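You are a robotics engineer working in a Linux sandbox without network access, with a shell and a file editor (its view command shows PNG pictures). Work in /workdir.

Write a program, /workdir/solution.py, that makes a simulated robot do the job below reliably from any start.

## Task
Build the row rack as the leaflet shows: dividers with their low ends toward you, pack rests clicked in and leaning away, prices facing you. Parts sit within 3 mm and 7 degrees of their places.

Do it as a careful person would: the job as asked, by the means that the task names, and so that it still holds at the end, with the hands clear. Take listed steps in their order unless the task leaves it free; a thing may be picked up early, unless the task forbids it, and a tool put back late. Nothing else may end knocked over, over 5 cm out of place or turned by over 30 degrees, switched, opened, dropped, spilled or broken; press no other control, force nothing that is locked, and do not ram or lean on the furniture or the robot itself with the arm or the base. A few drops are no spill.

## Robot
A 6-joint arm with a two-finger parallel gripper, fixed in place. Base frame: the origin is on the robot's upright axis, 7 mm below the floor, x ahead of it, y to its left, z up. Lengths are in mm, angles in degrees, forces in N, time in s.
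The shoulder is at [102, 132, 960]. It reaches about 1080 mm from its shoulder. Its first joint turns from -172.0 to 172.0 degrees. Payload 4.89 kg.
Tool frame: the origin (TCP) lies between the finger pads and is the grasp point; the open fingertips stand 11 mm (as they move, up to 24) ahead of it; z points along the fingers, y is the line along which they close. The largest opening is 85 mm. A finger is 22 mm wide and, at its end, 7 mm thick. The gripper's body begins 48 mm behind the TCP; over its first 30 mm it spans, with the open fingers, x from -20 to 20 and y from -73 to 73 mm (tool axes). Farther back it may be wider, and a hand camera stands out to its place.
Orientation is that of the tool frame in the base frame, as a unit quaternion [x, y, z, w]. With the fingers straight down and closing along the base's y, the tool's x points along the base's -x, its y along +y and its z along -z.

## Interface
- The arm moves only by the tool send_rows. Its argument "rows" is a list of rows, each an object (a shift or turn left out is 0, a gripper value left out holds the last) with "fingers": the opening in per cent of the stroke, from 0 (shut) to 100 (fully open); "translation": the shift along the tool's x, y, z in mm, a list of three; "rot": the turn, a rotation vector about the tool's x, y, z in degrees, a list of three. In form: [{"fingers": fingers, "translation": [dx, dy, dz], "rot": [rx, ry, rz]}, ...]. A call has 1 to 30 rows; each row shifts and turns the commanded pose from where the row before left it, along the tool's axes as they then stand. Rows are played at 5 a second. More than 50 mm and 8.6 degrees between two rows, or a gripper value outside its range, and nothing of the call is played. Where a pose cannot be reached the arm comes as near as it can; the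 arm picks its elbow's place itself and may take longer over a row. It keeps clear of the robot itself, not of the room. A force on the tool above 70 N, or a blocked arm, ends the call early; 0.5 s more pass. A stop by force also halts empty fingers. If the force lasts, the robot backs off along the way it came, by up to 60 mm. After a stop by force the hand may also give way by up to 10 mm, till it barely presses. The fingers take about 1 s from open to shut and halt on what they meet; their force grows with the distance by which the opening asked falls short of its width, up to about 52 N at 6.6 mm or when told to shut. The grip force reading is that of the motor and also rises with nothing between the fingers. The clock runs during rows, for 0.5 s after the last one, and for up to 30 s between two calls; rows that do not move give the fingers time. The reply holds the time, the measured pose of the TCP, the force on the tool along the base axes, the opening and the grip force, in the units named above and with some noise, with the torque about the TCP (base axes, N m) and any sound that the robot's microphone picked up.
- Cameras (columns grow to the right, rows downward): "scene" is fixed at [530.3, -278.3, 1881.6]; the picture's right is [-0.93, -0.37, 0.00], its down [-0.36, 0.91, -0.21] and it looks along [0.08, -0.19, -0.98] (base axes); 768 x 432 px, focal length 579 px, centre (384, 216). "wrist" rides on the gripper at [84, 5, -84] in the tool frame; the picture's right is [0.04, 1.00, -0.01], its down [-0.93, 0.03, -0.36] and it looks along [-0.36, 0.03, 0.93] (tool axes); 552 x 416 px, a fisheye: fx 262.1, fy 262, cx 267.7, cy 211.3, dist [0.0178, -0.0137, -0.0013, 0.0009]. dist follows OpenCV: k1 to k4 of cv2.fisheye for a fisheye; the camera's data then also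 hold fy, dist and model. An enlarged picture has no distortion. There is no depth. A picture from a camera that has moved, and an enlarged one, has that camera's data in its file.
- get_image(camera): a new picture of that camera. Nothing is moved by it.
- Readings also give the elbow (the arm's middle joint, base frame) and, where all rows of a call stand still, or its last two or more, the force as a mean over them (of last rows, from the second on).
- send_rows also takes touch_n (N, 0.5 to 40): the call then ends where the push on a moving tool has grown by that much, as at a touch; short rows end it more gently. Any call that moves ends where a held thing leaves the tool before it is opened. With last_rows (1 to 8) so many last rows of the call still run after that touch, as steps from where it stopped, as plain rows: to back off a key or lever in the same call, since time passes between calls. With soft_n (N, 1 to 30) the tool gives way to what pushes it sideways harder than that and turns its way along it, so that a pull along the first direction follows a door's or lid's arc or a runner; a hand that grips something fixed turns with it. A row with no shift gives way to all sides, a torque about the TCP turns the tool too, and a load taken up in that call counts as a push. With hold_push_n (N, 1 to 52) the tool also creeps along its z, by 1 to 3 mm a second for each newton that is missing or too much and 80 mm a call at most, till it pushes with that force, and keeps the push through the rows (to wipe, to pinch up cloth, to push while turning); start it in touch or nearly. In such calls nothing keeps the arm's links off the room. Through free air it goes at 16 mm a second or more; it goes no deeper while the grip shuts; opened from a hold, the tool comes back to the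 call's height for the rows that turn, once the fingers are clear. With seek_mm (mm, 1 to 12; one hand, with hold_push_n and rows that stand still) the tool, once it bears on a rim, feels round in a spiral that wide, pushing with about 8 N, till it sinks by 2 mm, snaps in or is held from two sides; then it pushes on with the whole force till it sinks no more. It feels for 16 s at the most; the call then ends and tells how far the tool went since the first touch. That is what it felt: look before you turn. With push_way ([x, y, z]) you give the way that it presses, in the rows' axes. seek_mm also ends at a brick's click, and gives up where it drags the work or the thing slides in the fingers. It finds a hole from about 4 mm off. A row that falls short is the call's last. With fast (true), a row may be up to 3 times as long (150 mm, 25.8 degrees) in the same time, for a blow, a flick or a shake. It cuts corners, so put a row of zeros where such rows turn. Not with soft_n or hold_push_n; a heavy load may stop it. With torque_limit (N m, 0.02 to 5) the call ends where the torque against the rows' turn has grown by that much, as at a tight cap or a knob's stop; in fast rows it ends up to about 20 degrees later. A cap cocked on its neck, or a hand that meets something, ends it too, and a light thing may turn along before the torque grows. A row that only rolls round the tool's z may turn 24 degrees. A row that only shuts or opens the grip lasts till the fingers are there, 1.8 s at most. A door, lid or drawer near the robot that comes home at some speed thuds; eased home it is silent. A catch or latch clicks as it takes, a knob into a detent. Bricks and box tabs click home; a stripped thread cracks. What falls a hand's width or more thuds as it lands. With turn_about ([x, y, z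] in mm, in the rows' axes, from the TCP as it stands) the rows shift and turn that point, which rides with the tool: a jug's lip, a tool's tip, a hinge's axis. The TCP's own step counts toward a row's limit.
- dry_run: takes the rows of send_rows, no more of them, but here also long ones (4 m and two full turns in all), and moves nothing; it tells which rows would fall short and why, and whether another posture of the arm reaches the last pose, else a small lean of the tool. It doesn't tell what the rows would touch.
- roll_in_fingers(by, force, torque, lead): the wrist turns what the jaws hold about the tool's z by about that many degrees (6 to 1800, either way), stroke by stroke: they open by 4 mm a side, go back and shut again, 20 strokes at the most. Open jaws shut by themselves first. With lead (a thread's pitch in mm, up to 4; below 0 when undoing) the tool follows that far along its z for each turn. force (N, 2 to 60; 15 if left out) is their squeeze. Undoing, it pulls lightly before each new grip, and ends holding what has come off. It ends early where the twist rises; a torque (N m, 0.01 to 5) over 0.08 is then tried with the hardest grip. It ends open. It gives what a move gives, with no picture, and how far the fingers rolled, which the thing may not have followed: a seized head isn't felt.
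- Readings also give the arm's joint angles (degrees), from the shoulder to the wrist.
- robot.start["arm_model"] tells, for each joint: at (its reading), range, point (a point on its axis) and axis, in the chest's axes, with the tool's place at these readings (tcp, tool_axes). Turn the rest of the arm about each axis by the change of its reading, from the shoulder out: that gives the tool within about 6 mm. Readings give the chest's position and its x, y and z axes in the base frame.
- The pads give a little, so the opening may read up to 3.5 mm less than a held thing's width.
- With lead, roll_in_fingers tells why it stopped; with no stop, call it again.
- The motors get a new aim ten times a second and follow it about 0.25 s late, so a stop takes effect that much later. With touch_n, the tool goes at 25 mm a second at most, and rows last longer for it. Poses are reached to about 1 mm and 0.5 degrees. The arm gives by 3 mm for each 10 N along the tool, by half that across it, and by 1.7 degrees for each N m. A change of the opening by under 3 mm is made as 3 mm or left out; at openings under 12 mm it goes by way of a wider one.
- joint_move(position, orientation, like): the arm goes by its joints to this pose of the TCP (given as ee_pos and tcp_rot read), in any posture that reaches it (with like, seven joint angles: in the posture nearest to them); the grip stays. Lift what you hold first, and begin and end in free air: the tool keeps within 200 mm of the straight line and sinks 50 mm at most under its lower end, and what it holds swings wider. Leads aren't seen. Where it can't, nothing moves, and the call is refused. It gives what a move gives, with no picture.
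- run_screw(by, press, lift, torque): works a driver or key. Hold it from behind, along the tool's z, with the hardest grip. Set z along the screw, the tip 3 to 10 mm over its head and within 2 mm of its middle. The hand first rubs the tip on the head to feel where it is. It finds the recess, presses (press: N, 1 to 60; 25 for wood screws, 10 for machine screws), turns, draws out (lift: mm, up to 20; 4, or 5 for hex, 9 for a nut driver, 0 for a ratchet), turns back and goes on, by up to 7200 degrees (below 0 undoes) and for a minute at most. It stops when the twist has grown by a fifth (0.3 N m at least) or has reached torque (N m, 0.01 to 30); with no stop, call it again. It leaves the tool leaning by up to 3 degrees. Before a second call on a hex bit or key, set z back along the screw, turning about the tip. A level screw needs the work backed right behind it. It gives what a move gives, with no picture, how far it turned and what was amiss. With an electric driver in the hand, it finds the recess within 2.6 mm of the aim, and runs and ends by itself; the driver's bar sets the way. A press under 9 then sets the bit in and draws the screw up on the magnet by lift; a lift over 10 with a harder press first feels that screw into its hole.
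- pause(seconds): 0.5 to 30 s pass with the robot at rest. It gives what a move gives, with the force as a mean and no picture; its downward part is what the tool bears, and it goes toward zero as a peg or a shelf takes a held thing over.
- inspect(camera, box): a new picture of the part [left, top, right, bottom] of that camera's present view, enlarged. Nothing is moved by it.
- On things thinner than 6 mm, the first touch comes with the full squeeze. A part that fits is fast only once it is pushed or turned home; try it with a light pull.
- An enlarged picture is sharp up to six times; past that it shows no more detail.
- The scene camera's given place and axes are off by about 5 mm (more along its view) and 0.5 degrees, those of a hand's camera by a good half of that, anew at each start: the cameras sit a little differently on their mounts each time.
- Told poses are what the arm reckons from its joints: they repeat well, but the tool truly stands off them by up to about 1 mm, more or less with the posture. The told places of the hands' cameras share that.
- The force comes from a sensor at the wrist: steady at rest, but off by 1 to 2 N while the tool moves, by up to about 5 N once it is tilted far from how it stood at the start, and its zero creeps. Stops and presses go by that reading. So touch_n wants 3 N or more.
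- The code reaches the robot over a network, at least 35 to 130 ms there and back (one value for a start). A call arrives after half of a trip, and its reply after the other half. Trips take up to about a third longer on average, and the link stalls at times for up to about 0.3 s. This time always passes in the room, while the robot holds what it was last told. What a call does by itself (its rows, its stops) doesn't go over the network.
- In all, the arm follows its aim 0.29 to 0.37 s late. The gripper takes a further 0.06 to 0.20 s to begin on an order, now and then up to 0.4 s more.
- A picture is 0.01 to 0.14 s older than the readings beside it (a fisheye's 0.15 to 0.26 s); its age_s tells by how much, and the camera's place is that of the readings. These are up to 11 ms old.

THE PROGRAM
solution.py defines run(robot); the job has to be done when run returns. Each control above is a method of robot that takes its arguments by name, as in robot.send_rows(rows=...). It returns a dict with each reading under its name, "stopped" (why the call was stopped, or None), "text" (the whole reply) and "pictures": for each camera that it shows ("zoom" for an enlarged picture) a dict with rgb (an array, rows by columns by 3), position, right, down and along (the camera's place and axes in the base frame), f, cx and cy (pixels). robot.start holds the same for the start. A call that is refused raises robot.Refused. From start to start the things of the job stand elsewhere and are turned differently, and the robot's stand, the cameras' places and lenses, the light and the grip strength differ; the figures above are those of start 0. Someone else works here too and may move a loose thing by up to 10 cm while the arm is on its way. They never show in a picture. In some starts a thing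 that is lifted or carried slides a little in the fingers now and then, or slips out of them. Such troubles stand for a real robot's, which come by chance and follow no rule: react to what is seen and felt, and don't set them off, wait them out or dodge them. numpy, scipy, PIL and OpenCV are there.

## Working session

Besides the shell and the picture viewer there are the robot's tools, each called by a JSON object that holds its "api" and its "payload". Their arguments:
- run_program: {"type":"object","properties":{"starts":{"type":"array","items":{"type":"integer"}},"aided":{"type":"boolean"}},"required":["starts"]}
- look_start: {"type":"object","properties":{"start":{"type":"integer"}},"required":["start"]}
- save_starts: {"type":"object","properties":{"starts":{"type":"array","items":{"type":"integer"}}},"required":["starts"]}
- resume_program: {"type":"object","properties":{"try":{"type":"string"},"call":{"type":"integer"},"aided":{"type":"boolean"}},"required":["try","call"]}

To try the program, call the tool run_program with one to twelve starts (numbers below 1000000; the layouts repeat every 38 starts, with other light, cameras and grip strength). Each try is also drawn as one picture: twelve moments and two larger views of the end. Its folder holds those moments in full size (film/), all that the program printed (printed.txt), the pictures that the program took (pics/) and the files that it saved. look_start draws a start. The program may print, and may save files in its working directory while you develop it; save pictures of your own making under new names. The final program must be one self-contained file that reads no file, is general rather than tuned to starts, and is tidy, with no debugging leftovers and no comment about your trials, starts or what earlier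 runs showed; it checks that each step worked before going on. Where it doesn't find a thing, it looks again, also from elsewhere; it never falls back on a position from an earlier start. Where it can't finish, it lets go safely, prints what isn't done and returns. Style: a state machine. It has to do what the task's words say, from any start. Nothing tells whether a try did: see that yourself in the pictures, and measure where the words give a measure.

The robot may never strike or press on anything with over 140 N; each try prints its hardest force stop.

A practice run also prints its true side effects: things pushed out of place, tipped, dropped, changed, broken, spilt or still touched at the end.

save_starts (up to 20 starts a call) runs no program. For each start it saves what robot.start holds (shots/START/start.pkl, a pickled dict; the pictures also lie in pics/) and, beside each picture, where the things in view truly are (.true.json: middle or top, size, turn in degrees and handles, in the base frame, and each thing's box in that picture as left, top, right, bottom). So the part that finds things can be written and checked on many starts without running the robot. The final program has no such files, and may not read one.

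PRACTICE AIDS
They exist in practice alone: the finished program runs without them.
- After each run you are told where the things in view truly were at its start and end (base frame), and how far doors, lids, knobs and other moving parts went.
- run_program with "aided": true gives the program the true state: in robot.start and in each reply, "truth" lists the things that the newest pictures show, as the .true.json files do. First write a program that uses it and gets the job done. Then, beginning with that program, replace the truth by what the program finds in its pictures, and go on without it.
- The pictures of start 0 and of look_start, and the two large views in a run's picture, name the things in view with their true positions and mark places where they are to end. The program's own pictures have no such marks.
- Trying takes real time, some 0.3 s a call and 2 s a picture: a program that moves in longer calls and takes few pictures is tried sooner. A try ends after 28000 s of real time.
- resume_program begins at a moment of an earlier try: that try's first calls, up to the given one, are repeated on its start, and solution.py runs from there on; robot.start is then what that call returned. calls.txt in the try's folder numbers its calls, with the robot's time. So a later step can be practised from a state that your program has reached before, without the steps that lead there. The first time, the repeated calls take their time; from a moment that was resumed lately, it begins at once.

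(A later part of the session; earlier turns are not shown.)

```bash
cd /workdir && cat src/40_kit.py src/50_world.py
```

```text
# --------------------------------------------------------------------------- the kit
# Sizes at scale 1. The base's and the board's frames lie at the middle of the base's top as the kit is laid out:
# x to the right, y away from the builder. A part's frame lies at the middle of its foot, with z up when it is fitted.

PITCH = 101.15
PLATE = 3.9
SLOT_DEPTH = 10.0
MAT_TOP, TABLE_TOP, HOLDER_TOP, HOLDER_FLOOR = -17.0, -26.0, -4.8, -14.3
DIVIDER_SLOTS = [((i - 1.5) * PITCH, 3.25) for i in range(4)]
FENCE_SLOTS = [((i - 1) * PITCH, -51.75) for i in range(3)]
SOCKETS = [((i - 1) * PITCH, 18.5) for i in range(3)]
REST_HOLDERS = [(233.7, -152.5), (233.7, 62.0), (-233.7, 62.0)]
DIVIDER_HOLDERS = [(side * 233.7 + step, -61.9) for side in (-1, 1) for step in (-23.85, 23.85)]
FENCE_HOLDERS = [((i - 1) * 119.2, -143.3) for i in range(3)]
TABLE = (-470.0, -420.0), (700.0, 270.0)
LEAFLET_FOOT, LEAFLET_SLOPE, LEAFLET_SIZE = (0.0, 135.0, -20.0), 60.0, (420.0, 305.0)
DRAWN_FENCES = [[(x + 32.2 * i, 69 - 8 * i, 0) for x in (-173.5, -39.5)] for i in range(3)]   # in its last drawings


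def base_shape(scale):
    holes = [(DIVIDER_SLOTS, 4.4, 95.7), (FENCE_SLOTS, 88.6, 4.4), (SOCKETS, 19.4, 13.5)]
    return Shape([block(0, 0, 324.4, 126.2, (MAT_TOP, 0))],
                 [rim(*at, length, width, 0) for places, length, width in holes for at in places], 3.0, scale)


def board_shape(scale):
    solids = [block(0, -33.5, 591, 295.6, (TABLE_TOP, MAT_TOP)), block(*FENCE_HOLDERS[1], 352.4, 21, (MAT_TOP, -2.2))]
    solids += [block(side * 233.7, -61.9, 76.3, 114.1, (MAT_TOP, -1.1)) for side in (-1, 1)]
    solids += [block(*at, 42, 34.2, (MAT_TOP, HOLDER_TOP)) for at in REST_HOLDERS]
    return Shape(solids, [rim(*at, 19.6, 13.8, HOLDER_TOP) for at in REST_HOLDERS], 4.0, scale)


def leaflet_shape(width, scale):
    return Shape([block(0, LEAFLET_SIZE[1] / 2, width, LEAFLET_SIZE[1], (-2, 0))], (), 6.0, scale)


def plate_shape(corners, scale):
    return Shape([[(x, y, z) for x, z in rounded(corners) for y in (-PLATE / 2, PLATE / 2)]], (), 2.5, scale)


def brightness(rgb):
    return ramp(rgb.min(axis=-1), 60, 170)


def anything(rgb):
    return np.full(rgb.shape[:-1], UNSEEN)


def chroma(rgb):
    """Colour without brightness, as a complex number: the angle is the hue, the size the saturation."""
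    return rgb @ np.exp(2j * np.pi * np.arange(3) / 3) / (rgb.max(axis=-1) + 12)


def paperiness(rgb):
    return ramp(rgb.min(axis=-1), 40, 80) * ramp(np.abs(chroma(rgb)), 0.16, 0.08)


def greyness(rgb):
    """Grey, but neither white like the base nor greenish like the board."""
    colour = chroma(rgb)
    green = np.real(colour / np.exp(2.4j))
    return ramp(rgb.max(axis=-1), 215, 170) * ramp(np.abs(colour), 0.3, 0.15) * ramp(green, 0.09, 0.045)


def blackness(rgb):
    return ramp(rgb.max(axis=-1), 150, 50) * greyness(rgb)


def hue_likeness(colour):
    return lambda rgb: ramp(np.abs(np.angle(chroma(rgb) / colour, deg=True)), 40, 12) * ramp(np.abs(chroma(rgb)), 0.15, 0.35)


class Kind:
    """A kind of part: its shape, the ways it lies on a flat top, and the ways to grip it."""

    def __init__(self, name, shape, arm):
        self.name, self.shape, self.arm = name, shape, arm
        self.probes = np.vstack([shape.corners, shape.points[::6]])
        self.grips, self.widths, self.costs = np.zeros((0, 4, 4)), np.zeros(0), np.zeros(0)
        self.lying = []

    def lies_on(self, *sides):
        """Notes the poses in which the part lies on those faces of its hull that look most nearly to the sides."""
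        faces = ConvexHull(self.shape.corners).equations
        for side in sides:
            down = faces[np.argmax(faces[:, :3] @ side), :3]
            T = inverse(frame(unit(np.cross(down, Z if abs(down[2]) < 0.9 else Y)), -down, self.shape.middle))
            self.lying.append(shift(z=-apply(T, self.shape.corners)[:, 2].min()) @ T)

    def add_grips(self, closing, width, way, anchors, depths, swing, cost=0.0):
        """Adds grips that come in along a way, or swung off it, and reach some depth past an anchor point."""
        scale = self.shape.scale
        hand, pad = self.arm.hand(scale * width + CLEARANCE), grid(range(-10, 11, 2), [0], range(-30, 0))
        found = []
        for anchor, depth, angle, side in itertools.product(anchors, depths, range(-swing, swing + 1, 8), (-1, 1)):
            z, tilt = apply(turn(closing * angle), unit(way)), np.radians(abs(angle))
            tip = scale * np.array(anchor) + z * (scale * depth - PAD / 2 * np.sin(tilt)) / np.cos(tilt)
            at_tip = frame(np.cross(side * closing, z), z, tip)
            grip = at_tip @ shift(z=-tip_ahead(scale * width))
            area = 2 * np.sum(self.shape.distance(apply(at_tip, pad)) < 0)
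            if hand.shape.distance(apply(inverse(grip), self.probes)).min() > 2:
                found.append((grip, scale * width, cost + 40 * ramp(area, 420, 60) ** 2))
        old = (self.grips, self.widths, self.costs)
        self.grips, self.widths, self.costs = (np.concatenate(pair) for pair in zip(old, zip(*found)))


def rest_kind(scale, arm):
    """A wedge that leans toward +y, on a foot with a tenon under it."""
    wedge = [(x, y, z) for x in (-16.6, 16.6) for y, z in ((-12, 17.2), (10.9, 17.2), (13.9, 77.6), (4.8, 77.6))]
    tenon = np.vstack([block(0, 0, 19, 13.3, (1.5, 10)), block(0, 0, 17, 11.3, [0])])
    kind = Kind("pack rest", Shape([wedge, block(0, 0, 33.9, 29.9, (10, 17.2)), tenon], (), 2.0, scale), arm)
    front, back = unit((0, -0.94, 0.33)), unit((0, 1, 0.02))
    kind.lies_on(front, back, X, -X)
    for way in (front, back):
        kind.add_grips(X, 33.6, way, [(0, 2.5, 38), (0, 4.5, 47)], (6.5, 4), 72)
        kind.add_grips(X, 33.6, way, [(0, 0, 16), (0, 1.5, 28)], (7, 3, 0, -3, -6), 56, 5)
    kind.add_grips(X, 33.6, -Z, [(0, 4, 55)], (13,), 40)
    kind.add_grips(unit((0, 1, -0.16)), 18.5, X, [(0, 3.8, 46)], (10,), 64, 40)
    kind.add_grips(unit((0, 1, -0.16)), 18.5, -X, [(0, 3.8, 46)], (10,), 64, 40)
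    return kind


def divider_kind(scale, arm):
    """A plate whose low end is at -x."""
    outline = [(-47.6, 0, 0), (47.6, 0, 0), (47.6, 71, 7.5), (19, 71, 15), (-47.6, 33.8, 3.5)]
    kind = Kind("divider", plate_shape(outline, scale), arm)
    kind.lies_on(Y, -Y)
    kind.add_grips(Y, PLATE, -Z, [(-8, 0, 42), (8, 0, 50), (28, 0, 56)], (11, 4), 56)
    for way in (Y, -Y):
        kind.add_grips(Z, 71, way, [(31, 0, 35.5)], (1.2,), 48, 40)
    return kind


def fence_kind(scale, arm):
    """A plate whose price is on the face at -y."""
    kind = Kind("fence", plate_shape([(-43.6, 0, 0), (43.6, 0, 0), (43.6, 44, 5), (-43.6, 44, 5)], scale), arm)
    kind.lies_on(Y, -Y)
    kind.add_grips(Y, PLATE, -Z, [(0, 0, 33)], (10, 4), 48)
    kind.add_grips(Y, PLATE, -Z, [(-26, 0, 33), (26, 0, 33)], (10, 4), 56, 8)
    for way in (Y, -Y):
        kind.add_grips(Z, 44, way, [(-27, 0, 22), (27, 0, 22)], (1.2,), 48, 40)
    return kind


# --------------------------------------------------------------------------- what stands where

MARGINS = (0.0, 1.5, 3.0, 6.0, 9.0, 15.0)   # sideways clearances that are told apart
BODY_LEVEL = 3                              # the hand's body always keeps at least this one of them
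TALLEST = 100.0                             # what has not been looked at is taken to be this high
BACK_WALL = 320.0                           # nothing goes farther back than the leaflet's top
HEADROOM, HEADROOM_FROM = 570.0, -60.0      # the arm stays this low over the back of the table


class Terrain:
    """The heights of all that stands on the table, mapped in the board's frame."""
    CELL, LOW, HIGH = 1.5, np.array([-720.0, -600.0]), np.array([840.0, 420.0])

    def __init__(self, board, table, things, clutter=()):
        self.into = inverse(board)
        heights = np.full(self.cells(self.HIGH) + 1, table, np.float32)
        clutter = apply(self.into, np.reshape(clutter, (-1, 3)))
        np.maximum.at(heights, tuple(self.cells(clutter).T), clutter[:, 2])
        heights = cv2.morphologyEx(cv2.dilate(heights, None), cv2.MORPH_CLOSE, np.ones((25, 25)))
        heights[:, self.cells(np.array([0, BACK_WALL]))[1]:] = 2000
        for thing in things:
            for solid in thing.shape.solids:
                self.add(heights, apply(self.into @ thing.T, solid))
        self.levels = [cv2.dilate(heights, cv2.getStructuringElement(cv2.MORPH_ELLIPSE, (size, size)))
                       for size in (2 * int(margin / self.CELL) + 1 for margin in MARGINS)]
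        reach = np.hypot(*np.mgrid[-5:6, -5:6]) * 8 * self.CELL
        self.for_links = ndimage.grey_dilation(self.levels[-1][::8, ::8], footprint=reach < LINK_RADIUS,
                                               structure=np.sqrt(np.maximum(LINK_RADIUS ** 2 - reach ** 2, 0)))

    def cells(self, points):
        return ((np.clip(points[..., :2], self.LOW, self.HIGH) - self.LOW) / self.CELL + 0.5).astype(int)

    def add(self, heights, corners):
        cells = self.cells(corners)
        low, high = cells.min(axis=0), cells.max(axis=0) + 1
        covered = np.zeros(high - low, np.uint8)
        cv2.fillConvexPoly(covered, cv2.convexHull((cells - low)[:, ::-1].astype(np.int32)), 1)
        inside = np.argwhere(covered) + low
        planes = ConvexHull(corners).equations
        planes = planes[planes[:, 2] > 0.15]
        top = (-((inside * self.CELL + self.LOW) @ planes[:, :2].T + planes[:, 3]) / planes[:, 2]).min(axis=1)
        heights[tuple(inside.T)] = np.maximum(heights[tuple(inside.T)], top)

    def above(self, points, level=0):
        """How high points are over the heights within one of the margins."""
        points = apply(self.into, points)
        cells = self.cells(points)
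        return points[..., 2] - self.levels[level][cells[..., 0], cells[..., 1]]

    def clears_links(self, spheres):
        spheres = apply(self.into, spheres)
        cells = self.cells(spheres) // 8
        low_enough = (spheres[..., 2] + LINK_RADIUS < HEADROOM) | (spheres[..., 1] + LINK_RADIUS < HEADROOM_FROM)
        return np.all(low_enough & (spheres[..., 2] > self.for_links[cells[..., 0], cells[..., 1]] + 5), axis=-1)

    def room(self, poses, hand):
        """The widest margin that the hand keeps at each pose; negative where it would hit something."""
        room, alive = np.full(len(poses), -1.0), np.arange(len(poses))
        for level, margin in enumerate(MARGINS):
            alive = alive[self.above(apply(poses[alive], hand.finger_points), level).min(axis=1) > 0]
            if level == 0 or level > BODY_LEVEL:
                alive = alive[self.above(apply(poses[alive], hand.body_points), max(level, BODY_LEVEL)).min(axis=1) > 2]
            room[alive] = margin
        return room


class Part(Thing):
    """A part of the kit; its pose is None while it is held or lost."""

    def __init__(self, kind, likeness, homes):
        super().__init__(kind.shape, None)
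        self.kind, self.likeness, self.homes = kind, likeness, homes
        self.home = None   # the one of its homes that it has been fitted in


class World:
    """All that is known of the table."""

    def __init__(self, base, scale):
        self.scale = scale
        self.base = Thing(base_shape(scale), base)
        self.board = Thing(board_shape(scale), levelled(base))
        self.leaflet = Thing(leaflet_shape(850, 1.08), self.on_board(*LEAFLET_FOOT) @ turn(X * LEAFLET_SLOPE))
        self.parts = []
        self.clutter = None   # points on things that don't belong to the kit, once they have been looked for

    def on_board(self, x, y, z):
        return self.board.T @ shift(*self.scale * np.array([x, y, z]))

    def on_base(self, x, y, z):
        return self.base.T @ shift(*self.scale * np.array([x, y, z]))

    def ground(self, points):
        """The points on the table, the board or the base under some points."""
        bare = Terrain(self.board.T, TABLE_TOP * self.scale, [self.board, self.base])
        return points - np.outer(bare.above(points, BODY_LEVEL), Z)

    def things(self, but=None):
        return [t for t in (self.board, self.base, self.leaflet, *self.parts) if t is not but and t.T is not None]

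    def terrain(self, but=None):
        if self.clutter is None:
            return Terrain(self.board.T, TALLEST, [self.leaflet])
        return Terrain(self.board.T, TABLE_TOP * self.scale, self.things(but), self.clutter)


# --------------------------------------------------------------------------- getting about

LIFTS = (0, 25, 50, 80, 120, 170)


class Mover:
    """Takes the hand, and what it holds, clear of everything to a pose or to a place to look from."""

    def __init__(self, arm, eyes):
        self.arm, self.eyes, self.kinematics = arm, eyes, arm.kinematics
        self.world = None
        self.load = None   # the held part, with its pose in the tool frame

    def swing(self, start, end):
        """Poses, a row apart, by which the joints turn evenly from one pose to another; None if out of reach."""
        q, spare = self.kinematics.solve(np.array([start, end]))
        if spare.min() < -1:
            return None
        poses = self.kinematics.forward(np.linspace(*q, 13))
        longest = np.max([np.divide(gap(a, b), (ROW_MM, ROW_DEG)) for a, b in zip(poses, poses[1:])])
        return self.kinematics.forward(np.linspace(*q, int(12 * longest) + 2))

    def airy(self, poses, hand, terrain, height=10.0):
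        """At which poses the arm, the hand and its load are well clear of everything."""
        points = [hand.finger_points, hand.body_points]
        if self.load:
            points.append(apply(self.load.T, self.load.shape.points))
        q, spare = self.kinematics.solve(poses)
        clear = terrain.above(apply(poses, np.vstack(points)), len(MARGINS) - 1).min(axis=1) > height
        return clear & (spare > -1) & terrain.clears_links(self.kinematics.spheres(q))

    def route(self, start, goal, hand, terrain):
        for first, last in sorted(itertools.product(LIFTS, LIFTS), key=sum):
            up, over = shift(z=first) @ start, shift(z=last) @ goal
            if self.airy(np.array([up, over]), hand, terrain).all():
                path = self.swing(up, over)
                between = [blend(a, b, 0.5) for a, b in zip(path, path[1:])]
                if self.airy(np.array([*path, *between]), hand, terrain).all():
                    rise = self.arm.steps(start, up, 25) + [up] if first else []
                    sink = [over] + self.arm.steps(over, goal, 25) if last else []
                    return [*rise, *path[1:], *sink]
        return None

    def travel(self, goals, opening=None):
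        """Goes to the first of the goals to which there is a way."""
        hand = self.arm.hand(*sorted((self.arm.opening, opening or self.arm.opening)))
        terrain = self.world.terrain()
        for goal in goals:
            path = self.route(self.arm.aim, goal, hand, terrain)
            if path:
                self.arm.follow(path, opening, settle=3)
                self.arm.settle_aim()
                return
        raise Trouble("there is no clear way for the arm")

    def park(self):
        """Draws the arm back to where it leaves the scene camera the freest view of the table."""
        camera, origin = self.eyes.scene_camera, self.kinematics.origin
        if self.world:
            height, watched = self.world.board.T[2, 3] + 190, apply(self.world.board.T, disc(1, 0.25) * (450, 300, 0))
        else:
            height = self.arm.aim[2, 3]
            watched = camera[:3, 3] + camera[:3, 2] * (height - 300 - camera[2, 3]) / camera[2, 2] + disc(300, 75)
        ahead = heading(watched.mean(axis=0) - origin)
        poses = np.array([shift(*origin[:2], height) @ turn(Z * (ahead + aside)) @ frame(-X, -Z, X * radius)
                          for aside in range(-30, 61, 10) for radius in (340, 400)])
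        q, spare = self.kinematics.solve(poses)
        links = self.kinematics.spheres(q)[:, :, None] - camera[:3, 3]
        freedom = np.minimum(angle_between(links, watched - camera[:3, 3]), 10).mean(axis=(1, 2))
        order = np.argsort(1e-4 * np.abs(q - self.arm.joints).max(axis=1) - freedom * (spare > 0))
        if self.world:
            self.travel(poses[order[:8]])
        else:
            self.arm.follow(list(self.swing(self.arm.aim, poses[order[0]])[1:]))

    def look_at(self, target, distance, earlier=(), like=None, facing=None, but=None):
        """Brings the wrist camera before a point: from a new side, near the tool pose like, or off an edge-on face."""
        board, camera = self.world.board.T, self.arm.camera
        poses = []
        for yaw, lean, aside in itertools.product(range(0, 360, 15), (0, 18, 36), (-0.4, 0, 0.4)):
            T = board @ turn(Z * yaw) @ frame(X, -Z) @ turn(-Y * lean)
            poses.append(shift(*target - apply(T @ camera, distance * unit((aside, -0.25, 1)))) @ T)
        poses = np.array(poses)
        poses = poses[self.airy(poses, self.arm.hand(STROKE), self.world.terrain(), 15.0)]
        q, spare = self.kinematics.solve(poses)
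        eyes = (poses @ camera)[:, :3, 3]
        wish = self.kinematics.solve((self.arm.aim if like is None else like)[None])[0]
        cost = np.abs(q - wish).max(axis=1) + 0.2 * np.abs(q - wish).sum(axis=1) + 60 * ramp(spare, 8, 0)
        for view in earlier:
            cost += 400 * ramp(angle_between(eyes - target, view.eye - target), 40, 0)
        if facing is not None:
            cost += 600 * ramp(np.abs(unit(eyes - target) @ facing), 0.33, 0)
        probes = target + grid((-15, 15), (-15, 15), (0, 10))
        for thing in self.world.things(but):
            if thing in self.world.parts and np.linalg.norm(thing.middle - target) < 150:
                cost += [150 * thing.hides(eye, probes).mean() for eye in eyes]
        self.travel(poses[np.argsort(cost)[:6]], STROKE)
```

```bash
cd /workdir && cat src/60_survey.py src/65_find.py src/70_plan.py
```

```text
# --------------------------------------------------------------------------- the base, the board and the cameras

LEVEL = (6, 6, 3, 0.05, 0.05, 2)   # freedom of a thing that lies flat
WRIST_PLAY, SCENE_PLAY = (3, 3, 3, 0.4, 0.4, 0.4), (5, 5, 10, 0.5, 0.5, 0.5)


def onto_level(view, uv, height):
    rays = view.rays(uv)
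    return view.eye + rays * ((height - view.eye[2]) / rays[..., 2:])


def spot_base(view, builder):
    """The pose of the base, a white oblong with slots, in a scene picture, as if its scale were 1; or None."""
    shape = base_shape(1.0)
    length, width = np.ptp(shape.corners, axis=0)[:2]
    grey = cv2.morphologyEx(view.rgb.min(axis=2), cv2.MORPH_CLOSE, np.ones((5, 5)))
    grey = cv2.morphologyEx(grey, cv2.MORPH_OPEN, cv2.getStructuringElement(cv2.MORPH_ELLIPSE, (15, 15)))
    guesses = []
    for level in range(70, 250, 15):
        for contour in cv2.findContours(np.uint8(grey > level), cv2.RETR_LIST, cv2.CHAIN_APPROX_SIMPLE)[0]:
            if not 2000 < cv2.contourArea(contour) < 40000:
                continue
            flat = np.float32((onto_level(view, contour[:, 0], view.eye[2] - 1000) - view.eye)[:, :2])
            centre, sides, angle = cv2.minAreaRect(flat)
            oblong = abs(min(sides) / max(sides) * length / width - 1) < 0.15
            if oblong and cv2.contourArea(flat) > 0.85 * sides[0] * sides[1]:
                T = shift(*view.eye + np.array([*centre, -1000]) * length / max(sides))
                T = T @ turn(Z * (angle if sides[0] > sides[1] else angle + 90))
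                guesses.append(T if T[:3, 1] @ (T[:3, 3] - builder) > 0 else T @ turn(Z * 180))
    fits = [refine([view], shape, T, (30, 30, 30, 0.1, 0.1, 3), (6, 4, 3, 2), white=True) for T in guesses]
    scores = [support([view], shape, T, white=True) for T in fits]
    return fits[np.argmax(scores)] if fits and max(scores) > 0.45 else None


def sight_base(view, shape, near, radius):
    """The base's edge points (at scale 1) and their pixels, from a fit to this view alone; None without a match."""
    guesses = [shift(*farther * (near[:3, 3] - view.eye)) @ near @ turn(Z * yaw)
               for farther in np.linspace(-1, 1, 21) * radius / 350 for yaw in (-1.5, 0, 1.5)]
    fits = [refine([view], shape, T, (9, 9, 9, 2, 2, 2), (6, 4, 3, 2, 1.5, 1, 0.7), white=True)
            for _, T in search([view], shape, brightness, guesses, disc(radius, 2.5), 2.5, keep=3, count=180)]
    scores = [support([view], shape, T, white=True) for T in fits]
    if max(scores) < 0.55:
        return None
    chosen, _, uv, _ = outline_in(view, shape, fits[np.argmax(scores)], ())
    return view, shape.points[chosen] / shape.scale, uv


def calibrate(eyes, sightings, base):
    """Fits the base's pose and scale together with the way both cameras sit."""
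    wrist, scene = eyes.mounts["wrist"], eyes.mounts["scene"]
    base, sigma = levelled(base), np.array((50, 50, 50, 2, 2, 5, 0.04, *WRIST_PLAY, *SCENE_PLAY))

    def misses(x):
        rows = [x / sigma]
        for view, points, uv in sightings:
            camera = view.told @ twist(x[7:13] if view.mount is wrist else x[13:])
            miss = view.project(apply(base @ twist(x), points * (1 + x[6])), camera) - uv
            rows.append(0.4 * miss.ravel() / view.magnification(base[:3, 3]))
        return np.concatenate(rows)

    best = least_squares(misses, np.zeros(len(sigma)), x_scale=sigma).x
    wrist[:], scene[:] = best[7:13], best[13:]
    return base @ twist(best), 1 + best[6]


def place_board(world, views):
    """Finds the board round about the base, which need not lie square or flat on it."""
    board = world.board
    guesses = [board.T @ shift(z=z) @ turn(Z * yaw) for z in (0, -4, -8, -12, -16) for yaw in range(-6, 7)]
    fits = [refine(views, board.shape, T, LEVEL, (4, 3, 2, 1.5, 1), [world.base])
            for _, T in search(views, board.shape, anything, guesses, disc(24, 3), 3, [world.base], 2, 180)]
    board.T = max(fits, key=lambda T: support(views, board.shape, T, [world.base]))


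def survey(mover, eyes):
    """Finds the base and the board, and calibrates the cameras on the base."""
    base = spot_base(eyes.whole_scene(), mover.kinematics.origin)
    if base is None:
        raise Trouble("the base is not to be seen")
    world = mover.world = World(base, 1.0)
    sightings = [sight_base(eyes.zoom("scene", world.base.corners), world.base.shape, base, 10)]
    for yaw, lean, distance in ((0, 18, 320), (80, 0, 280), (-10, 36, 260), (-90, 18, 280)):
        like = world.board.T @ turn(Z * yaw) @ frame(-Y, -Z) @ turn(-Y * lean) @ shift(z=85 - distance)
        doubt = 20 if any(sightings[1:]) else 55
        mover.look_at(world.base.middle, distance, like=like)
        view = eyes.zoom("wrist", world.base.corners, doubt)
        sightings.append(sight_base(view, world.base.shape, world.base.T, doubt))
        world = mover.world = World(*calibrate(eyes, [s for s in sightings if s], world.base.T))
    views = [s[0] for s in sightings if s]
    if not sightings[0] or len(views) < 4 or support(views, world.base.shape, world.base.T, white=True) < 0.55:
        raise Trouble("the pictures of the base do not agree")
    white = apply(world.base.T, grid(range(-140, 141, 7), range(-35, 51, 7), [0]))
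    for tint in eyes.tints.values():
        rgb = np.vstack([view.colours(white[view.shows(white)]) for view in views if view.tint is tint])
        rgb = rgb[rgb.max(axis=1) <= max(245, np.percentile(rgb.max(axis=1), 30))]
        tint *= np.median(rgb / rgb.mean(axis=1, keepdims=True).clip(1), axis=0)
    place_board(world, views)
    return world, views


# --------------------------------------------------------------------------- finding the leaflet and the parts

SEEN = 0.55   # least share of its edges that shows where a part is


def from_above(world, point, distance, yaw=0, lean=0):
    """A tool pose with the wrist camera about that far from a point, on the builder's side of the fingers."""
    return pose(world.board.T[:3, :3], point) @ turn(Z * yaw) @ frame(-Y, -Z) @ turn(-Y * lean) @ shift(z=85 - distance)


def scene_tiles(mover, eyes):
    """Sharp pictures of the whole table from the scene camera, with the arm out of the way."""
    mover.park()
    return [eyes.zoom("scene", apply(mover.world.board.T, block(x, y, 540, 320, [TABLE_TOP])))
            for x in (-200, 340) for y in (-250, 70)]


def overviews(mover, eyes):
    """Wide pictures from the wrist camera that together show the table from several sides."""
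    world, views = mover.world, []
    for x, y in ((-150, -240), (-240, 0), (20, 20), (260, 40), (470, 0), (440, -220), (170, -240)):
        spot = world.on_board(x, y, MAT_TOP)
        mover.look_at(spot[:3, 3], 330, like=from_above(world, spot[:3, 3], 330))
        views.append(eyes.zoom("wrist", apply(spot, disc(300, 100))))
    return views


def place_leaflet(world, views):
    """Finds the leaflet: the stretch of paper that leans somewhere behind the board."""
    stand, along = world.on_board(*LEAFLET_FOOT) @ turn(X * LEAFLET_SLOPE), np.arange(-500, 500, 2)
    strip = apply(stand, grid(along, range(25, 45, 4), [0]))
    paper = np.cumsum(resemblance(views, paperiness, strip).reshape(len(along), -1).mean(axis=1) - 0.45)
    right = np.argmax(paper - np.minimum.accumulate(paper))
    left, right = along[np.argmin(paper[:right + 1])], along[right]
    size, T = (right - left) / LEAFLET_SIZE[0], stand @ shift((left + right) / 2)
    if not 0.75 < size < 1.3:
        raise Trouble("the leaflet is not to be seen")
    cameras = [view.camera for view in views]
    x = fit(views, leaflet_shape(LEAFLET_SIZE[0], size), lambda v: (T @ twist(v) @ np.diag([*[1 + v[6]] * 3, 1]), cameras),
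            (10, 10, 10, 0.3, 0.3, 0.3, 0.03), (20, 16, 12, 9, 6, 4, 3), white=True)
    world.leaflet = Thing(leaflet_shape(LEAFLET_SIZE[0], size * (1 + x[6])), T @ twist(x))


def read_leaflet(world, views):
    """The colours of the fences that the leaflet draws, from left to right."""
    sheet, colours = world.leaflet, []
    to_paper = -34 * sheet.T[:3, 1]
    for spots in DRAWN_FENCES:
        patches = [apply(sheet.T, sheet.shape.scale * (grid(range(-11, 12), range(-8, 9), [0]) + at)) for at in spots]
        tones = [chroma(view.colours(patch)).mean() - chroma(view.colours(patch + to_paper)).mean()
                 for view in views for patch in patches if view.shows(np.vstack([patch, patch + to_paper])).all()]
        colours.append(complex(np.median(np.real(tones or 0)), np.median(np.imag(tones or 0))))
    if min(map(abs, colours)) < 0.03 or min(abs(np.angle(a / b)) for a, b in itertools.combinations(colours, 2)) < 0.5:
        raise Trouble("the colours on the leaflet can't be told apart")
    return colours


def best_match(views, world, part, guesses):
    """How well the pictures bear out the best of some guesses at a part's pose, and that pose made exact."""
    shape, others, best = part.shape, world.things(part), (0.0, None)
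    inner = 0.8 * shape.points[::4] + 0.2 * shape.points.mean(axis=0)
    for T in guesses:
        near = clearest(views, apply(T, shape.middle), 7)
        T = refine(near, shape, T, (5, 5, 5, 8, 8, 8), (5, 4, 3, 2, 1.5, 1), others)
        overlaps = any(other.shape.distance(apply(inverse(other.T) @ T, inner)).clip(0).mean() < 4
                       for other in others if other in world.parts)
        score = support(near, shape, T, others) * ramp(resemblance(near, part.likeness, apply(T, inner), others).mean(), 0, 0.35)
        if score > best[0] and not overlaps:
            best = score, T
    return best


def standing_guesses(views, world, part, spots, yaws):
    """The likeliest upright poses of a plate round about some spots of the board."""
    poses = [world.on_board(0, 0, MAT_TOP + 1.5) @ turn(Z * yaw) for yaw in yaws]
    offsets = world.scale * spots @ world.board.T[:3, :3].T
    return [T for _, T in search(views, part.shape, part.likeness, poses, offsets, 2, world.things(part), 4)]


def likely_spots(views, world, part, low, high, count):
    """The middles of the blobs most like a part, between two corners (x, y) of the table."""
    xs, ys = (np.arange(a, b, 4.0) for a, b in zip(low, high))
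    spots = world.ground(apply(world.board.T, grid(xs, ys, [0]))) + 10 * Z
    alike = resemblance(views, part.likeness, spots, world.things(part)).reshape(len(xs), len(ys))
    blobs = ndimage.gaussian_filter(alike, 4) - 0.8 * ndimage.gaussian_filter(alike, 12)
    peaks = np.flatnonzero(blobs == ndimage.maximum_filter(blobs, 11))
    return spots[peaks[np.argsort(-blobs.flat[peaks])[:count]]]


def lying_guesses(views, world, part, spot, radius):
    """The likeliest poses of a part that lies on whatever is near a spot."""
    spots = world.ground(spot + disc(radius, 3))
    spots = np.vstack([spots + Z * rise for rise in (-4, 0, 4, 9, 14)])
    lying = [turn(Z * yaw) @ T for yaw in range(0, 360, 8) for T in part.kind.lying]
    return [T for _, T in search(clearest(views, spot, 5), part.shape, part.likeness, lying, spots, 3, world.things(part))]


def price_side(views, world, part):
    """Positive where a fence's face at -y is the one with the white label, negative where it is the plain one."""
    label = apply(part.T, world.scale * grid(range(-30, 31, 4), [0], range(20, 33, 3)))
    evidence = 0.0
    for view in views:
        shown, facing = view.shows(label, world.things(part)), unit(part.middle - view.eye) @ part.T[:3, 1]
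        plain = part.likeness(view.colours(label[shown] - np.sign(facing) * PLATE / 2 * part.T[:3, 1]))
        evidence += np.sign(facing) * ramp(abs(facing), 0.15, 0.35) * np.sum(1 - 2 * plain) / len(label)
    return evidence


def turn_by_price(views, world, part):
    """Settles which way round a fence stands, and tells whether the pictures left no doubt of it."""
    evidence = price_side(views, world, part) if part.kind.name == "fence" else 1.0
    if evidence < 0:
        part.T = part.T @ turn(Z * 180)
    return abs(evidence) > 0.4


def take_stock(views, world):
    """Looks for each part where such parts are laid out; those that aren't seen there keep no pose."""
    def adopt(part, guesses):
        part.score, T = best_match(views, world, part, guesses)
        part.T = T if part.score > SEEN else None

    rests, dividers, fences = (list(same) for _, same in itertools.groupby(world.parts, lambda part: part.kind))
    for part, at in zip(dividers, DIVIDER_HOLDERS):
        adopt(part, [world.on_board(*at, HOLDER_FLOOR) @ turn(Z * yaw) @ turn(X * lean)
                     for yaw in (-90, 90) for lean in (-4, 0, 4)])
    for part in fences:
        adopt(part, standing_guesses(views, world, part, grid(range(-170, 171, 2), range(-190, -100, 2), [0]),
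                                     range(-24, 25, 3)))
    found = [best_match(views, world, rests[0], lying_guesses(views, world, rests[0], spot, 21))
             for spot in likely_spots(views, world, rests[0], *TABLE, 7)]
    print(np.array([s for s, T in found]))
    for part in rests:
        adopt(part, [T for score, T in found if score > SEEN])


# --------------------------------------------------------------------------- planning how a part gets home
# A part that can't be set in with the grip that lifts it is put down on the way and taken anew: one hop each time.

HOVER = 40.0      # how far off a grip or a place the hand stops to look
HOP_COST = 70.0


class Place:
    """A pose for a part on the base or the board, sunk some depth into a hole."""

    def __init__(self, host, at, orientation, depth):
        scale = host.shape.scale
        self.host, self.local, self.depth = host, shift(*scale * np.array(at)) @ orientation, scale * depth

    @property
    def T(self):
        return self.host.T @ self.local


def stopovers(world, kind):
    """Groups of places to put a part down on its way; from each group it can go on to an earlier one."""
    board, flips = world.board, [np.eye(4), turn(Z * 180)]
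    if kind.name == "pack rest":
        groups = [[Place(board, (*at, HOLDER_TOP - SLOT_DEPTH), flip, SLOT_DEPTH) for at in REST_HOLDERS for flip in flips]]
    else:
        slots = [(at, flip @ turn(Z * 90)) for at in DIVIDER_HOLDERS for flip in flips]
        slots += [(at, flip) for at in FENCE_HOLDERS for flip in flips if kind.name == "fence"]
        half = kind.shape.corners[:, 0].max()
        ends = [shift(-7, 0, half) @ turn(-Y * 90)] if kind.name == "divider" else [
            shift(-side * kind.shape.middle[2], 0, half) @ turn(Y * side * 90) for side in (-1, 1)]
        groups = [[Place(board, (*at, HOLDER_FLOOR), along @ stance, 12.3) for at, along in slots for stance in stances]
                  for stances in ([np.eye(4)], ends)]
    spots = sorted(grid(range(-150, 251, 100), (-240, -300), [TABLE_TOP]).tolist(), key=lambda at: abs(at[0] - 100))
    return groups + [[Place(board, at, turn(Z * yaw) @ lying, 0) for yaw in range(0, 360, 30) for lying in kind.lying]
                     for at in spots]


def way_out(tools):
    """The direction nearest to straight up in which open fingers leave a part."""
    closing = tools[..., :3, 1]
    return unit(Z - closing * closing[..., 2:])


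def grip_costs(arm, terrain, kind, T, wanted):
    """How awkward each of the wanted grips is on a part at pose T; infinite where the hand can't get there."""
    costs = np.full(len(kind.grips), np.inf)
    tools = T @ kind.grips
    wanted = wanted & (tools[:, 2, 2] < 0.05) & (np.abs(tools[:, 2, 1]) < 0.8)
    for width in np.unique(kind.widths[wanted]):
        chosen = np.flatnonzero(wanted & (kind.widths == width))
        hand, cost = arm.hand(width, width + CLEARANCE), np.zeros(len(costs))
        for distance in (0, HOVER / 2, HOVER + 20):
            poses = tools[chosen]
            poses[:, :3, 3] += distance * way_out(poses)
            q, spare = arm.kinematics.solve(poses)
            good = (spare > 0) & terrain.clears_links(arm.kinematics.spheres(q))
            chosen, poses, spare = chosen[good], poses[good], spare[good]
            room = terrain.room(poses, hand)
            own = arm.hand(width + CLEARANCE).shape.distance(apply(inverse(poses) @ T, kind.probes))
            cost[chosen] = np.maximum(cost[chosen], 50 * ramp(room, 9, 0) ** 2 + 30 * ramp(spare, 6, 0))
            chosen = chosen[(room >= 0) & (own.min(axis=1, initial=9) > 1)]
        costs[chosen] = cost[chosen] + 0.15 * angle_between(tools[chosen, :3, 2], -Z)
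    return costs


def vacant(terrain, shape, place):
    """Whether nothing but its host is where a part would be at a place."""
    points = apply(place.T, shape.points)
    proud = apply(place.local, shape.points)[:, 2]
    proud = proud - proud.min() - place.depth
    return terrain.above(points[proud > -0.5], 2 if place.depth else len(MARGINS) - 1).min() > -2.5


def plan_hop(arm, world, part, takes):
    """The grip and the place of the first hop on the cheapest way home, given what each grip costs to take now."""
    kind, terrain = part.kind, world.terrain(but=part)
    onward, targets = np.full(len(takes), np.inf), np.full(len(takes), None)
    for stage, group in enumerate([[part.home], *stopovers(world, kind)]):
        if np.min(takes + onward) < (min(stage, 3) + 0.3) * 1.3 * HOP_COST:
            break
        known = onward.copy()
        for place in group:
            if place is part.home or vacant(terrain, kind.shape, place):
                wanted = np.isfinite(takes) | np.isfinite(known) | (place.depth > 0)
                here = grip_costs(arm, terrain, kind, place.T, wanted)
                here = here + kind.costs + (0 if place is part.home else HOP_COST + np.min(here + known))
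                targets[here < onward], onward = place, np.minimum(here, onward)
    best = np.argmin(takes + onward)
    if not np.isfinite(takes[best] + onward[best]):
        raise Trouble(f"there is no way to take the {kind.name} home")
    part.plan_cost = takes[best] + onward[best]
    return best, targets[best]
```

```bash
cd /workdir; for f in dev/lib.py dev/rep.py dev/hook.py dev/collect.py dev/t_survey.py dev/t_stock.py dev/t_fing.py dev/t_plan.py dev/t_plan.sh dev/t_off.py dev/t_show.py; do echo "### $f"; cat $f; done; ls runs | tail -30
```

```text
### dev/lib.py
import pickle,json,os,sys,glob,time
sys.path.insert(0,'/workdir')
for _f in sorted(glob.glob('/workdir/src/*.py')): exec(compile(open(_f).read(),_f,'exec'))
exec(open('/workdir/dev/layouts.py').read().split('\n',1)[1])
from mont import mont
np.set_printoptions(suppress=True,precision=2,linewidth=170)
class FakeRobot:
    def __init__(s,st): s.start=st
def start_of(s): return pickle.load(open(f'/workdir/shots/{s}/start.pkl','rb'))
def draw(view,things,others=(),gain=.8,text=''):
    im=np.ascontiguousarray((255*(view.rgb[:,:,::-1]/255)**gain).astype('u1'))
    for k,t in enumerate(things):
        if t.T is None: continue
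        for p in outline_in(view,t.shape,t.T,[o for o in others if o is not t])[2]:
            cv2.circle(im,tuple((p*16).round().astype(int)),14,[(0,0,255),(0,255,0),(255,0,255),(255,255,0)][k%4],-1,cv2.LINE_AA,4)
    cv2.putText(im,text,(3,18),0,.65,(0,0,0),4);cv2.putText(im,text,(3,18),0,.65,(0,255,255),1)
    return im
def load(run,fresh=False):
    d=glob.glob(f'/workdir/runs/{run}*')[0];s=int(d.split('start')[1]);L=pickle.load(open(d+'/log.pkl','rb'))
    st=L.get('start') or start_of(s);arm=Arm(FakeRobot(st));eyes=Eyes(arm.robot,arm)
    if not fresh and 'mounts' in L:
        for k in eyes.mounts: eyes.mounts[k][:]=L['mounts'][k]
    def view(i):
        e=L['log'][i];p=dict(e['picture']);p['rgb']=cv2.imdecode(p['rgb'],1)
        arm.tool,arm.opening,arm.joints=e['tool'],e['opening'],e['joints'];arm.aim=arm.tool
        v=eyes.view('scene' if p['rgb'].shape[1]==768 else 'wrist',p);v.tag=e['tag'];v.index=i;return v
    L['view']=view;L['tagged']=lambda *t:[view(i) for i,e in enumerate(L['log']) if e['tag'] in t];L['eyes']=eyes;L['arm']=arm;L['s']=s
    if 'tints' in L and not fresh:
        for k in eyes.tints: eyes.tints[k][:]=L['tints'][k]
    elif 'base' in L and not fresh:
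        white=apply(L['base'],grid(range(-140, 141, 7), range(-35, 51, 7), [0]))
        for tint in eyes.tints.values():
            rgb=np.vstack([v.colours(white[v.shows(white)]) for v in L['tagged']('survey')[1:] if v.tint is tint]);rgb = rgb[rgb.max(axis=1) <= max(245, np.percentile(rgb.max(axis=1), 30))]
            tint*=np.median(rgb/rgb.mean(axis=1,keepdims=True).clip(1),axis=0)
    return L
exec(open('/workdir/dev/truth.py').read())
### dev/rep.py
def rep(f,a,b):
    import glob
    f=glob.glob(f'/workdir/src/{f}*')[0] if f[0].isdigit() else f
    s=open(f).read();assert s.count(a)==1,(s.count(a),a);open(f,'w').write(s.replace(a,b))
### dev/hook.py


import pickle,time
np.set_printoptions(suppress=True,precision=2,linewidth=170)
LOG=[];TAG=['']
_vi=View.__init__
def _logged(self,picture,mount,tint,arm):
    _vi(self,picture,mount,tint,arm);self.index=len(LOG)
    p=dict(picture);p['rgb']=cv2.imencode('.png',np.asarray(picture['rgb']))[1]
    LOG.append(dict(tag=TAG[0],picture=p,tool=arm.tool,opening=arm.opening,joints=arm.joints))
View.__init__=_logged
### dev/collect.py
def run(robot):
    arm=Arm(robot);eyes=Eyes(robot,arm);mover=Mover(arm,eyes);t0=time.time();out={}
    try:
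        mover.park();TAG[0]='survey'
        w,vs=survey(mover,eyes)
        out=dict(base=w.base.T,board=w.board.T,scale=w.scale,mounts=eyes.mounts)
        TAG[0]='over';overviews(mover,eyes)
        TAG[0]='tile';scene_tiles(mover,eyes)
    finally:
        out['log']=LOG;out['start']=robot.start;pickle.dump(out,open('log.pkl','wb'))
### dev/t_survey.py
exec(open('/workdir/dev/lib.py').read())
ims=[]
for run in sys.argv[1:]:
    L=load(run,True);vs=L['tagged']('survey');it=iter(vs);eyes=L['eyes'];eyes.whole_scene=lambda:next(it);eyes.zoom=lambda *a:next(it)
    m=Mover(L['arm'],eyes);m.look_at=lambda *a,**k:None;m.park=lambda:None;t0=time.time()
    try: survey(m,eyes)
    except Trouble as e: print(e)
    w=m.world;TB,k,t=layout(L['s'])
    print(run,'k %.4f %.4f'%(w.scale,k),(inverse(TB)@w.base.T)[:3,3],rotvec_of(inverse(TB)@w.base.T),(inverse(TB)@w.board.T)[:3,3],np.array([support([v],w.base.shape,w.base.T,white=True) for v in vs[1:]]),'%.2f'%support(vs[1:],w.board.shape,w.board.T,[w.base]),'%.1f s'%(time.time()-t0))
    ims+=[cv2.resize(draw(v,[w.board,w.base],[w.base],text=run),None,fx=.7*552/v.size[0],fy=.7*552/v.size[0],interpolation=cv2.INTER_AREA) for v in vs[1:6]]
mont(ims,'/tmp/m.png',5)
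### dev/t_stock.py
exec(open('/workdir/dev/lib.py').read())
for d in sorted(glob.glob('runs/'+sys.argv[1])):
    L=load(d[5:]);w=World(L['base'],L['scale']);w.board.T=L['board'];k=w.scale;arm=L['arm']
    vs=L['tagged']('survey','over','tile')[2:];t0=time.time()
    place_leaflet(w,vs);C=read_leaflet(w,vs);t1=time.time()
    print(d[-2:],'leaflet',(inverse(w.board.T)@w.leaflet.T)[:3,3].round(),'%.2f %.2f'%(w.leaflet.shape.scale,support(vs,w.leaflet.shape,w.leaflet.T,white=True,slack=3)),np.angle(C,deg=True).round(),np.abs(C),L['eyes'].tints['wrist'])
    R,D,F=rest_kind(k,arm),divider_kind(k,arm),fence_kind(k,arm)
    w.parts=[Part(R,blackness,[]) for i in range(3)]+[Part(D,greyness,[]) for i in range(4)]+[Part(F,hue_likeness(c),[]) for c in C]
    t2=time.time();take_stock(vs,w);TP=true_parts(L['s']);o=''
    for p in w.parts:
        if p.T is None: o+=' NONE(%.2f)'%getattr(p,'score',-1);continue
        e=price_side(vs,w,p) if p.kind is F else 0;turn_by_price(vs,w,p)
        g=min(gap(p.T@shift(*p.shape.middle),T@shift(*p.shape.middle)) for n,T in TP);o+=' %s%.2f(%.1f,%.0f)'%(p.kind.name[0],p.score,*g)+('%.1f'%abs(e) if e else '')
    print('  ',o,'%.1f %.1f %.1f'%(t1-t0,t2-t1,time.time()-t2))
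    pickle.dump(([p.T for p in w.parts],w.leaflet.T,w.leaflet.shape.scale),open(d+'/stock.pkl','wb'))
### dev/t_fing.py
exec(open('/workdir/dev/lib.py').read())
def pads(p,o=85):
    tip,back,hw,ch,cz,th,yi=p
    return Shape([[(sx*x,s*(o/2+yi+y),z) for sx in (-1,1) for y in (0,th) for x,z in ((hw-ch,tip),(hw,tip-cz),(hw,back))] for s in (-1,1)],(),1.)
D=[]
for d in sorted(glob.glob('runs/022*')):
    L=load(d[5:]);vs=L['tagged']('over','survey')[2:];vs=[v for v in vs if (v.project(apply(L['log'][v.index]['tool'],[0,0,-20]))<540).all()]
    for v in vs: v.told=inverse(L['log'][v.index]['tool'])@v.told;v.in_front=[];v.spheres=v.spheres*0-1e4
    D.append(vs[:3])
P=np.array([11,-27,11,1.5,3,7,0.])
def score(p,show=False):
    sh=pads(p);S=[]
    for vs in D:
        T=refine(vs,sh,np.eye(4),(3,3,3,.01,.01,.01),(3,2,1.5,1,.7,.5));S.append(support(vs,sh,T,slack=.15))
        if show: print(T[:3,3],'%.2f'%S[-1],len(vs));show.append((vs[0],T))
    return np.mean(S)
best=score(P)
for step in (1,.5,.25):
    for i in range(6):
        for sg in (1,-1):
            while True:
                Q=P.copy();Q[i]+=sg*step
                if min(Q[3:5])<.1: break
                s=score(Q)
                if s<=best: break
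                best,P=s,Q
print(P,best);R=[0];score(P,R);sh=pads(P);ims=[]
for v,T in R[2:8:2]:
    im=draw(v,[],gain=.55);im=cv2.resize(im,None,fx=3,fy=3,interpolation=cv2.INTER_CUBIC)
    m=sh.salience(apply(inverse(T),v.eye))>0
    for p in v.project(apply(T,sh.points[m])): cv2.circle(im,tuple(((p+.5)*3-.5).round().astype(int)),1,(0,0,255),-1)
    for s in (-1,1):
        c=(v.project(np.array([0,s*46,-3.]))*3).astype(int);ims.append(im[max(0,c[1]-220):c[1]+220,max(0,c[0]-160):c[0]+160])
mont(ims,'/tmp/m.png',6)
### dev/t_plan.py
exec(open('/workdir/dev/lib.py').read())
class Part(Thing):
    def __init__(s,kind,T): Thing.__init__(s,kind.shape,T);s.kind=kind
for s in eval(sys.argv[1]):
    if s==24: continue
    arm=Arm(FakeRobot(start_of(s)));TB,k,t=layout(s);TB=TB@shift(z=-1);w=World(TB,k)
    t0=time.time();K=dict(rest=rest_kind(k,arm),divider=divider_kind(k,arm),fence=fence_kind(k,arm))
    w.leaflet.T=w.on_board(0,0,-500)
    w.parts=[Part(K[n],T) for n,T in true_parts(s)]
    print(s,'J1',apply(inverse(TB),arm.kinematics.origin).round(),len(w.parts))
    for name,slots,o in (('rest',SOCKETS,0),('divider',DIVIDER_SLOTS,90),('fence',FENCE_SLOTS,0)):
        P=sorted([p for p in w.parts if p.kind is K[name]],key=lambda p:apply(inverse(TB),p.middle)[0]);txt=''
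        for p,at in zip(P,slots):
            p.home=Place(w.base,(*at,-SLOT_DEPTH),turn(Z*o),SLOT_DEPTH);t0=time.time()
            line=f'  {name} {apply(inverse(TB),p.middle).round()[:2]}';hops=0
            try:
              for hops in range(1,6):
                takes=grip_costs(arm,w.terrain(p),p.kind,p.T,True)
                g,pl=plan_hop(arm,w,p,takes)
                line+=' >[%.0f/%.0f t%.0f-%.0f] %s'%(takes[g],p.plan_cost,angle_between((p.T@p.kind.grips[g])[:3,2],-Z),angle_between((pl.T@p.kind.grips[g])[:3,2],-Z),pl.local[:2,3].round());p.T=pl.T
                if pl is p.home: break
            except Trouble as e: line+=' FAIL takes %d'%np.isfinite(takes).sum();p.T=p.home.T;hops=9
            if name=='rest' or hops>1 or p.plan_cost>40: print(line,'%.1fs'%(time.time()-t0))
### dev/t_plan.sh
(python dev/t_plan.py "range(0,19)" > /tmp/p1.txt & python dev/t_plan.py "range(19,38)" > /tmp/p2.txt; wait); cat /tmp/p1.txt /tmp/p2.txt | python -c "
import sys,re
h=''
for l in sys.stdin:
    if l[0]!=' ': h=l.split()[0];continue
    m=re.search(r'>\[(\d+)/(\d+)',l)
    if 'FAIL' in l or 'rest' not in l or int(m[1])>45 or int(m[2])>240: print(h,l.rstrip()[:130])
"
### dev/t_off.py
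exec(open('/workdir/dev/lib.py').read())
for d in sorted(glob.glob('runs/'+sys.argv[1])):
    L=load(d[5:]);k=L['scale'];Ts=pickle.load(open(d+'/stock.pkl','rb'))[0];TP=true_parts(L['s'],k);E=[]
    for T,h in zip(Ts[3:],[35.5]*4+[22]*3):
        if T is not None: E.append(min((apply(T,[0,0,h*k])-apply(U,[0,0,h*k]) for n,U in TP),key=np.linalg.norm))
    print(d[-2:],np.median(E,0)@L['board'][:3,:3],L['mounts']['wrist'],[int(angle_between(e['tool'][:3,2],-Z)) for e in L['log'][2:6]],'%.3f %.3f'%(k,layout(L['s'])[1]))
### dev/t_show.py
exec(open('/workdir/dev/lib.py').read())
L=load(sys.argv[1]);w=World(L['base'],L['scale']);w.board.T=L['board']
vs=L['tagged'](*sys.argv[2].split(','))
mont([draw(v,[w.board,w.base] if len(sys.argv)>4 else [],[w.board,w.base],text=f'{v.tag} {v.index}') for v in vs],'/tmp/m.png',int(sys.argv[3]))
010_start4
011_start4
012_start4
013_start4
014_start4
015_start4
016_start42
019_start26
019_start42
020_start13
020_start26
020_start42
021_start38002
021_start38007
021_start38009
021_start38011
021_start38018
021_start38019
021_start38021
021_start38023
021_start38030
021_start38035
022_start38002
022_start38007
022_start38009
022_start38011
022_start38012
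022_start38017
022_start38023
022_start38030
```

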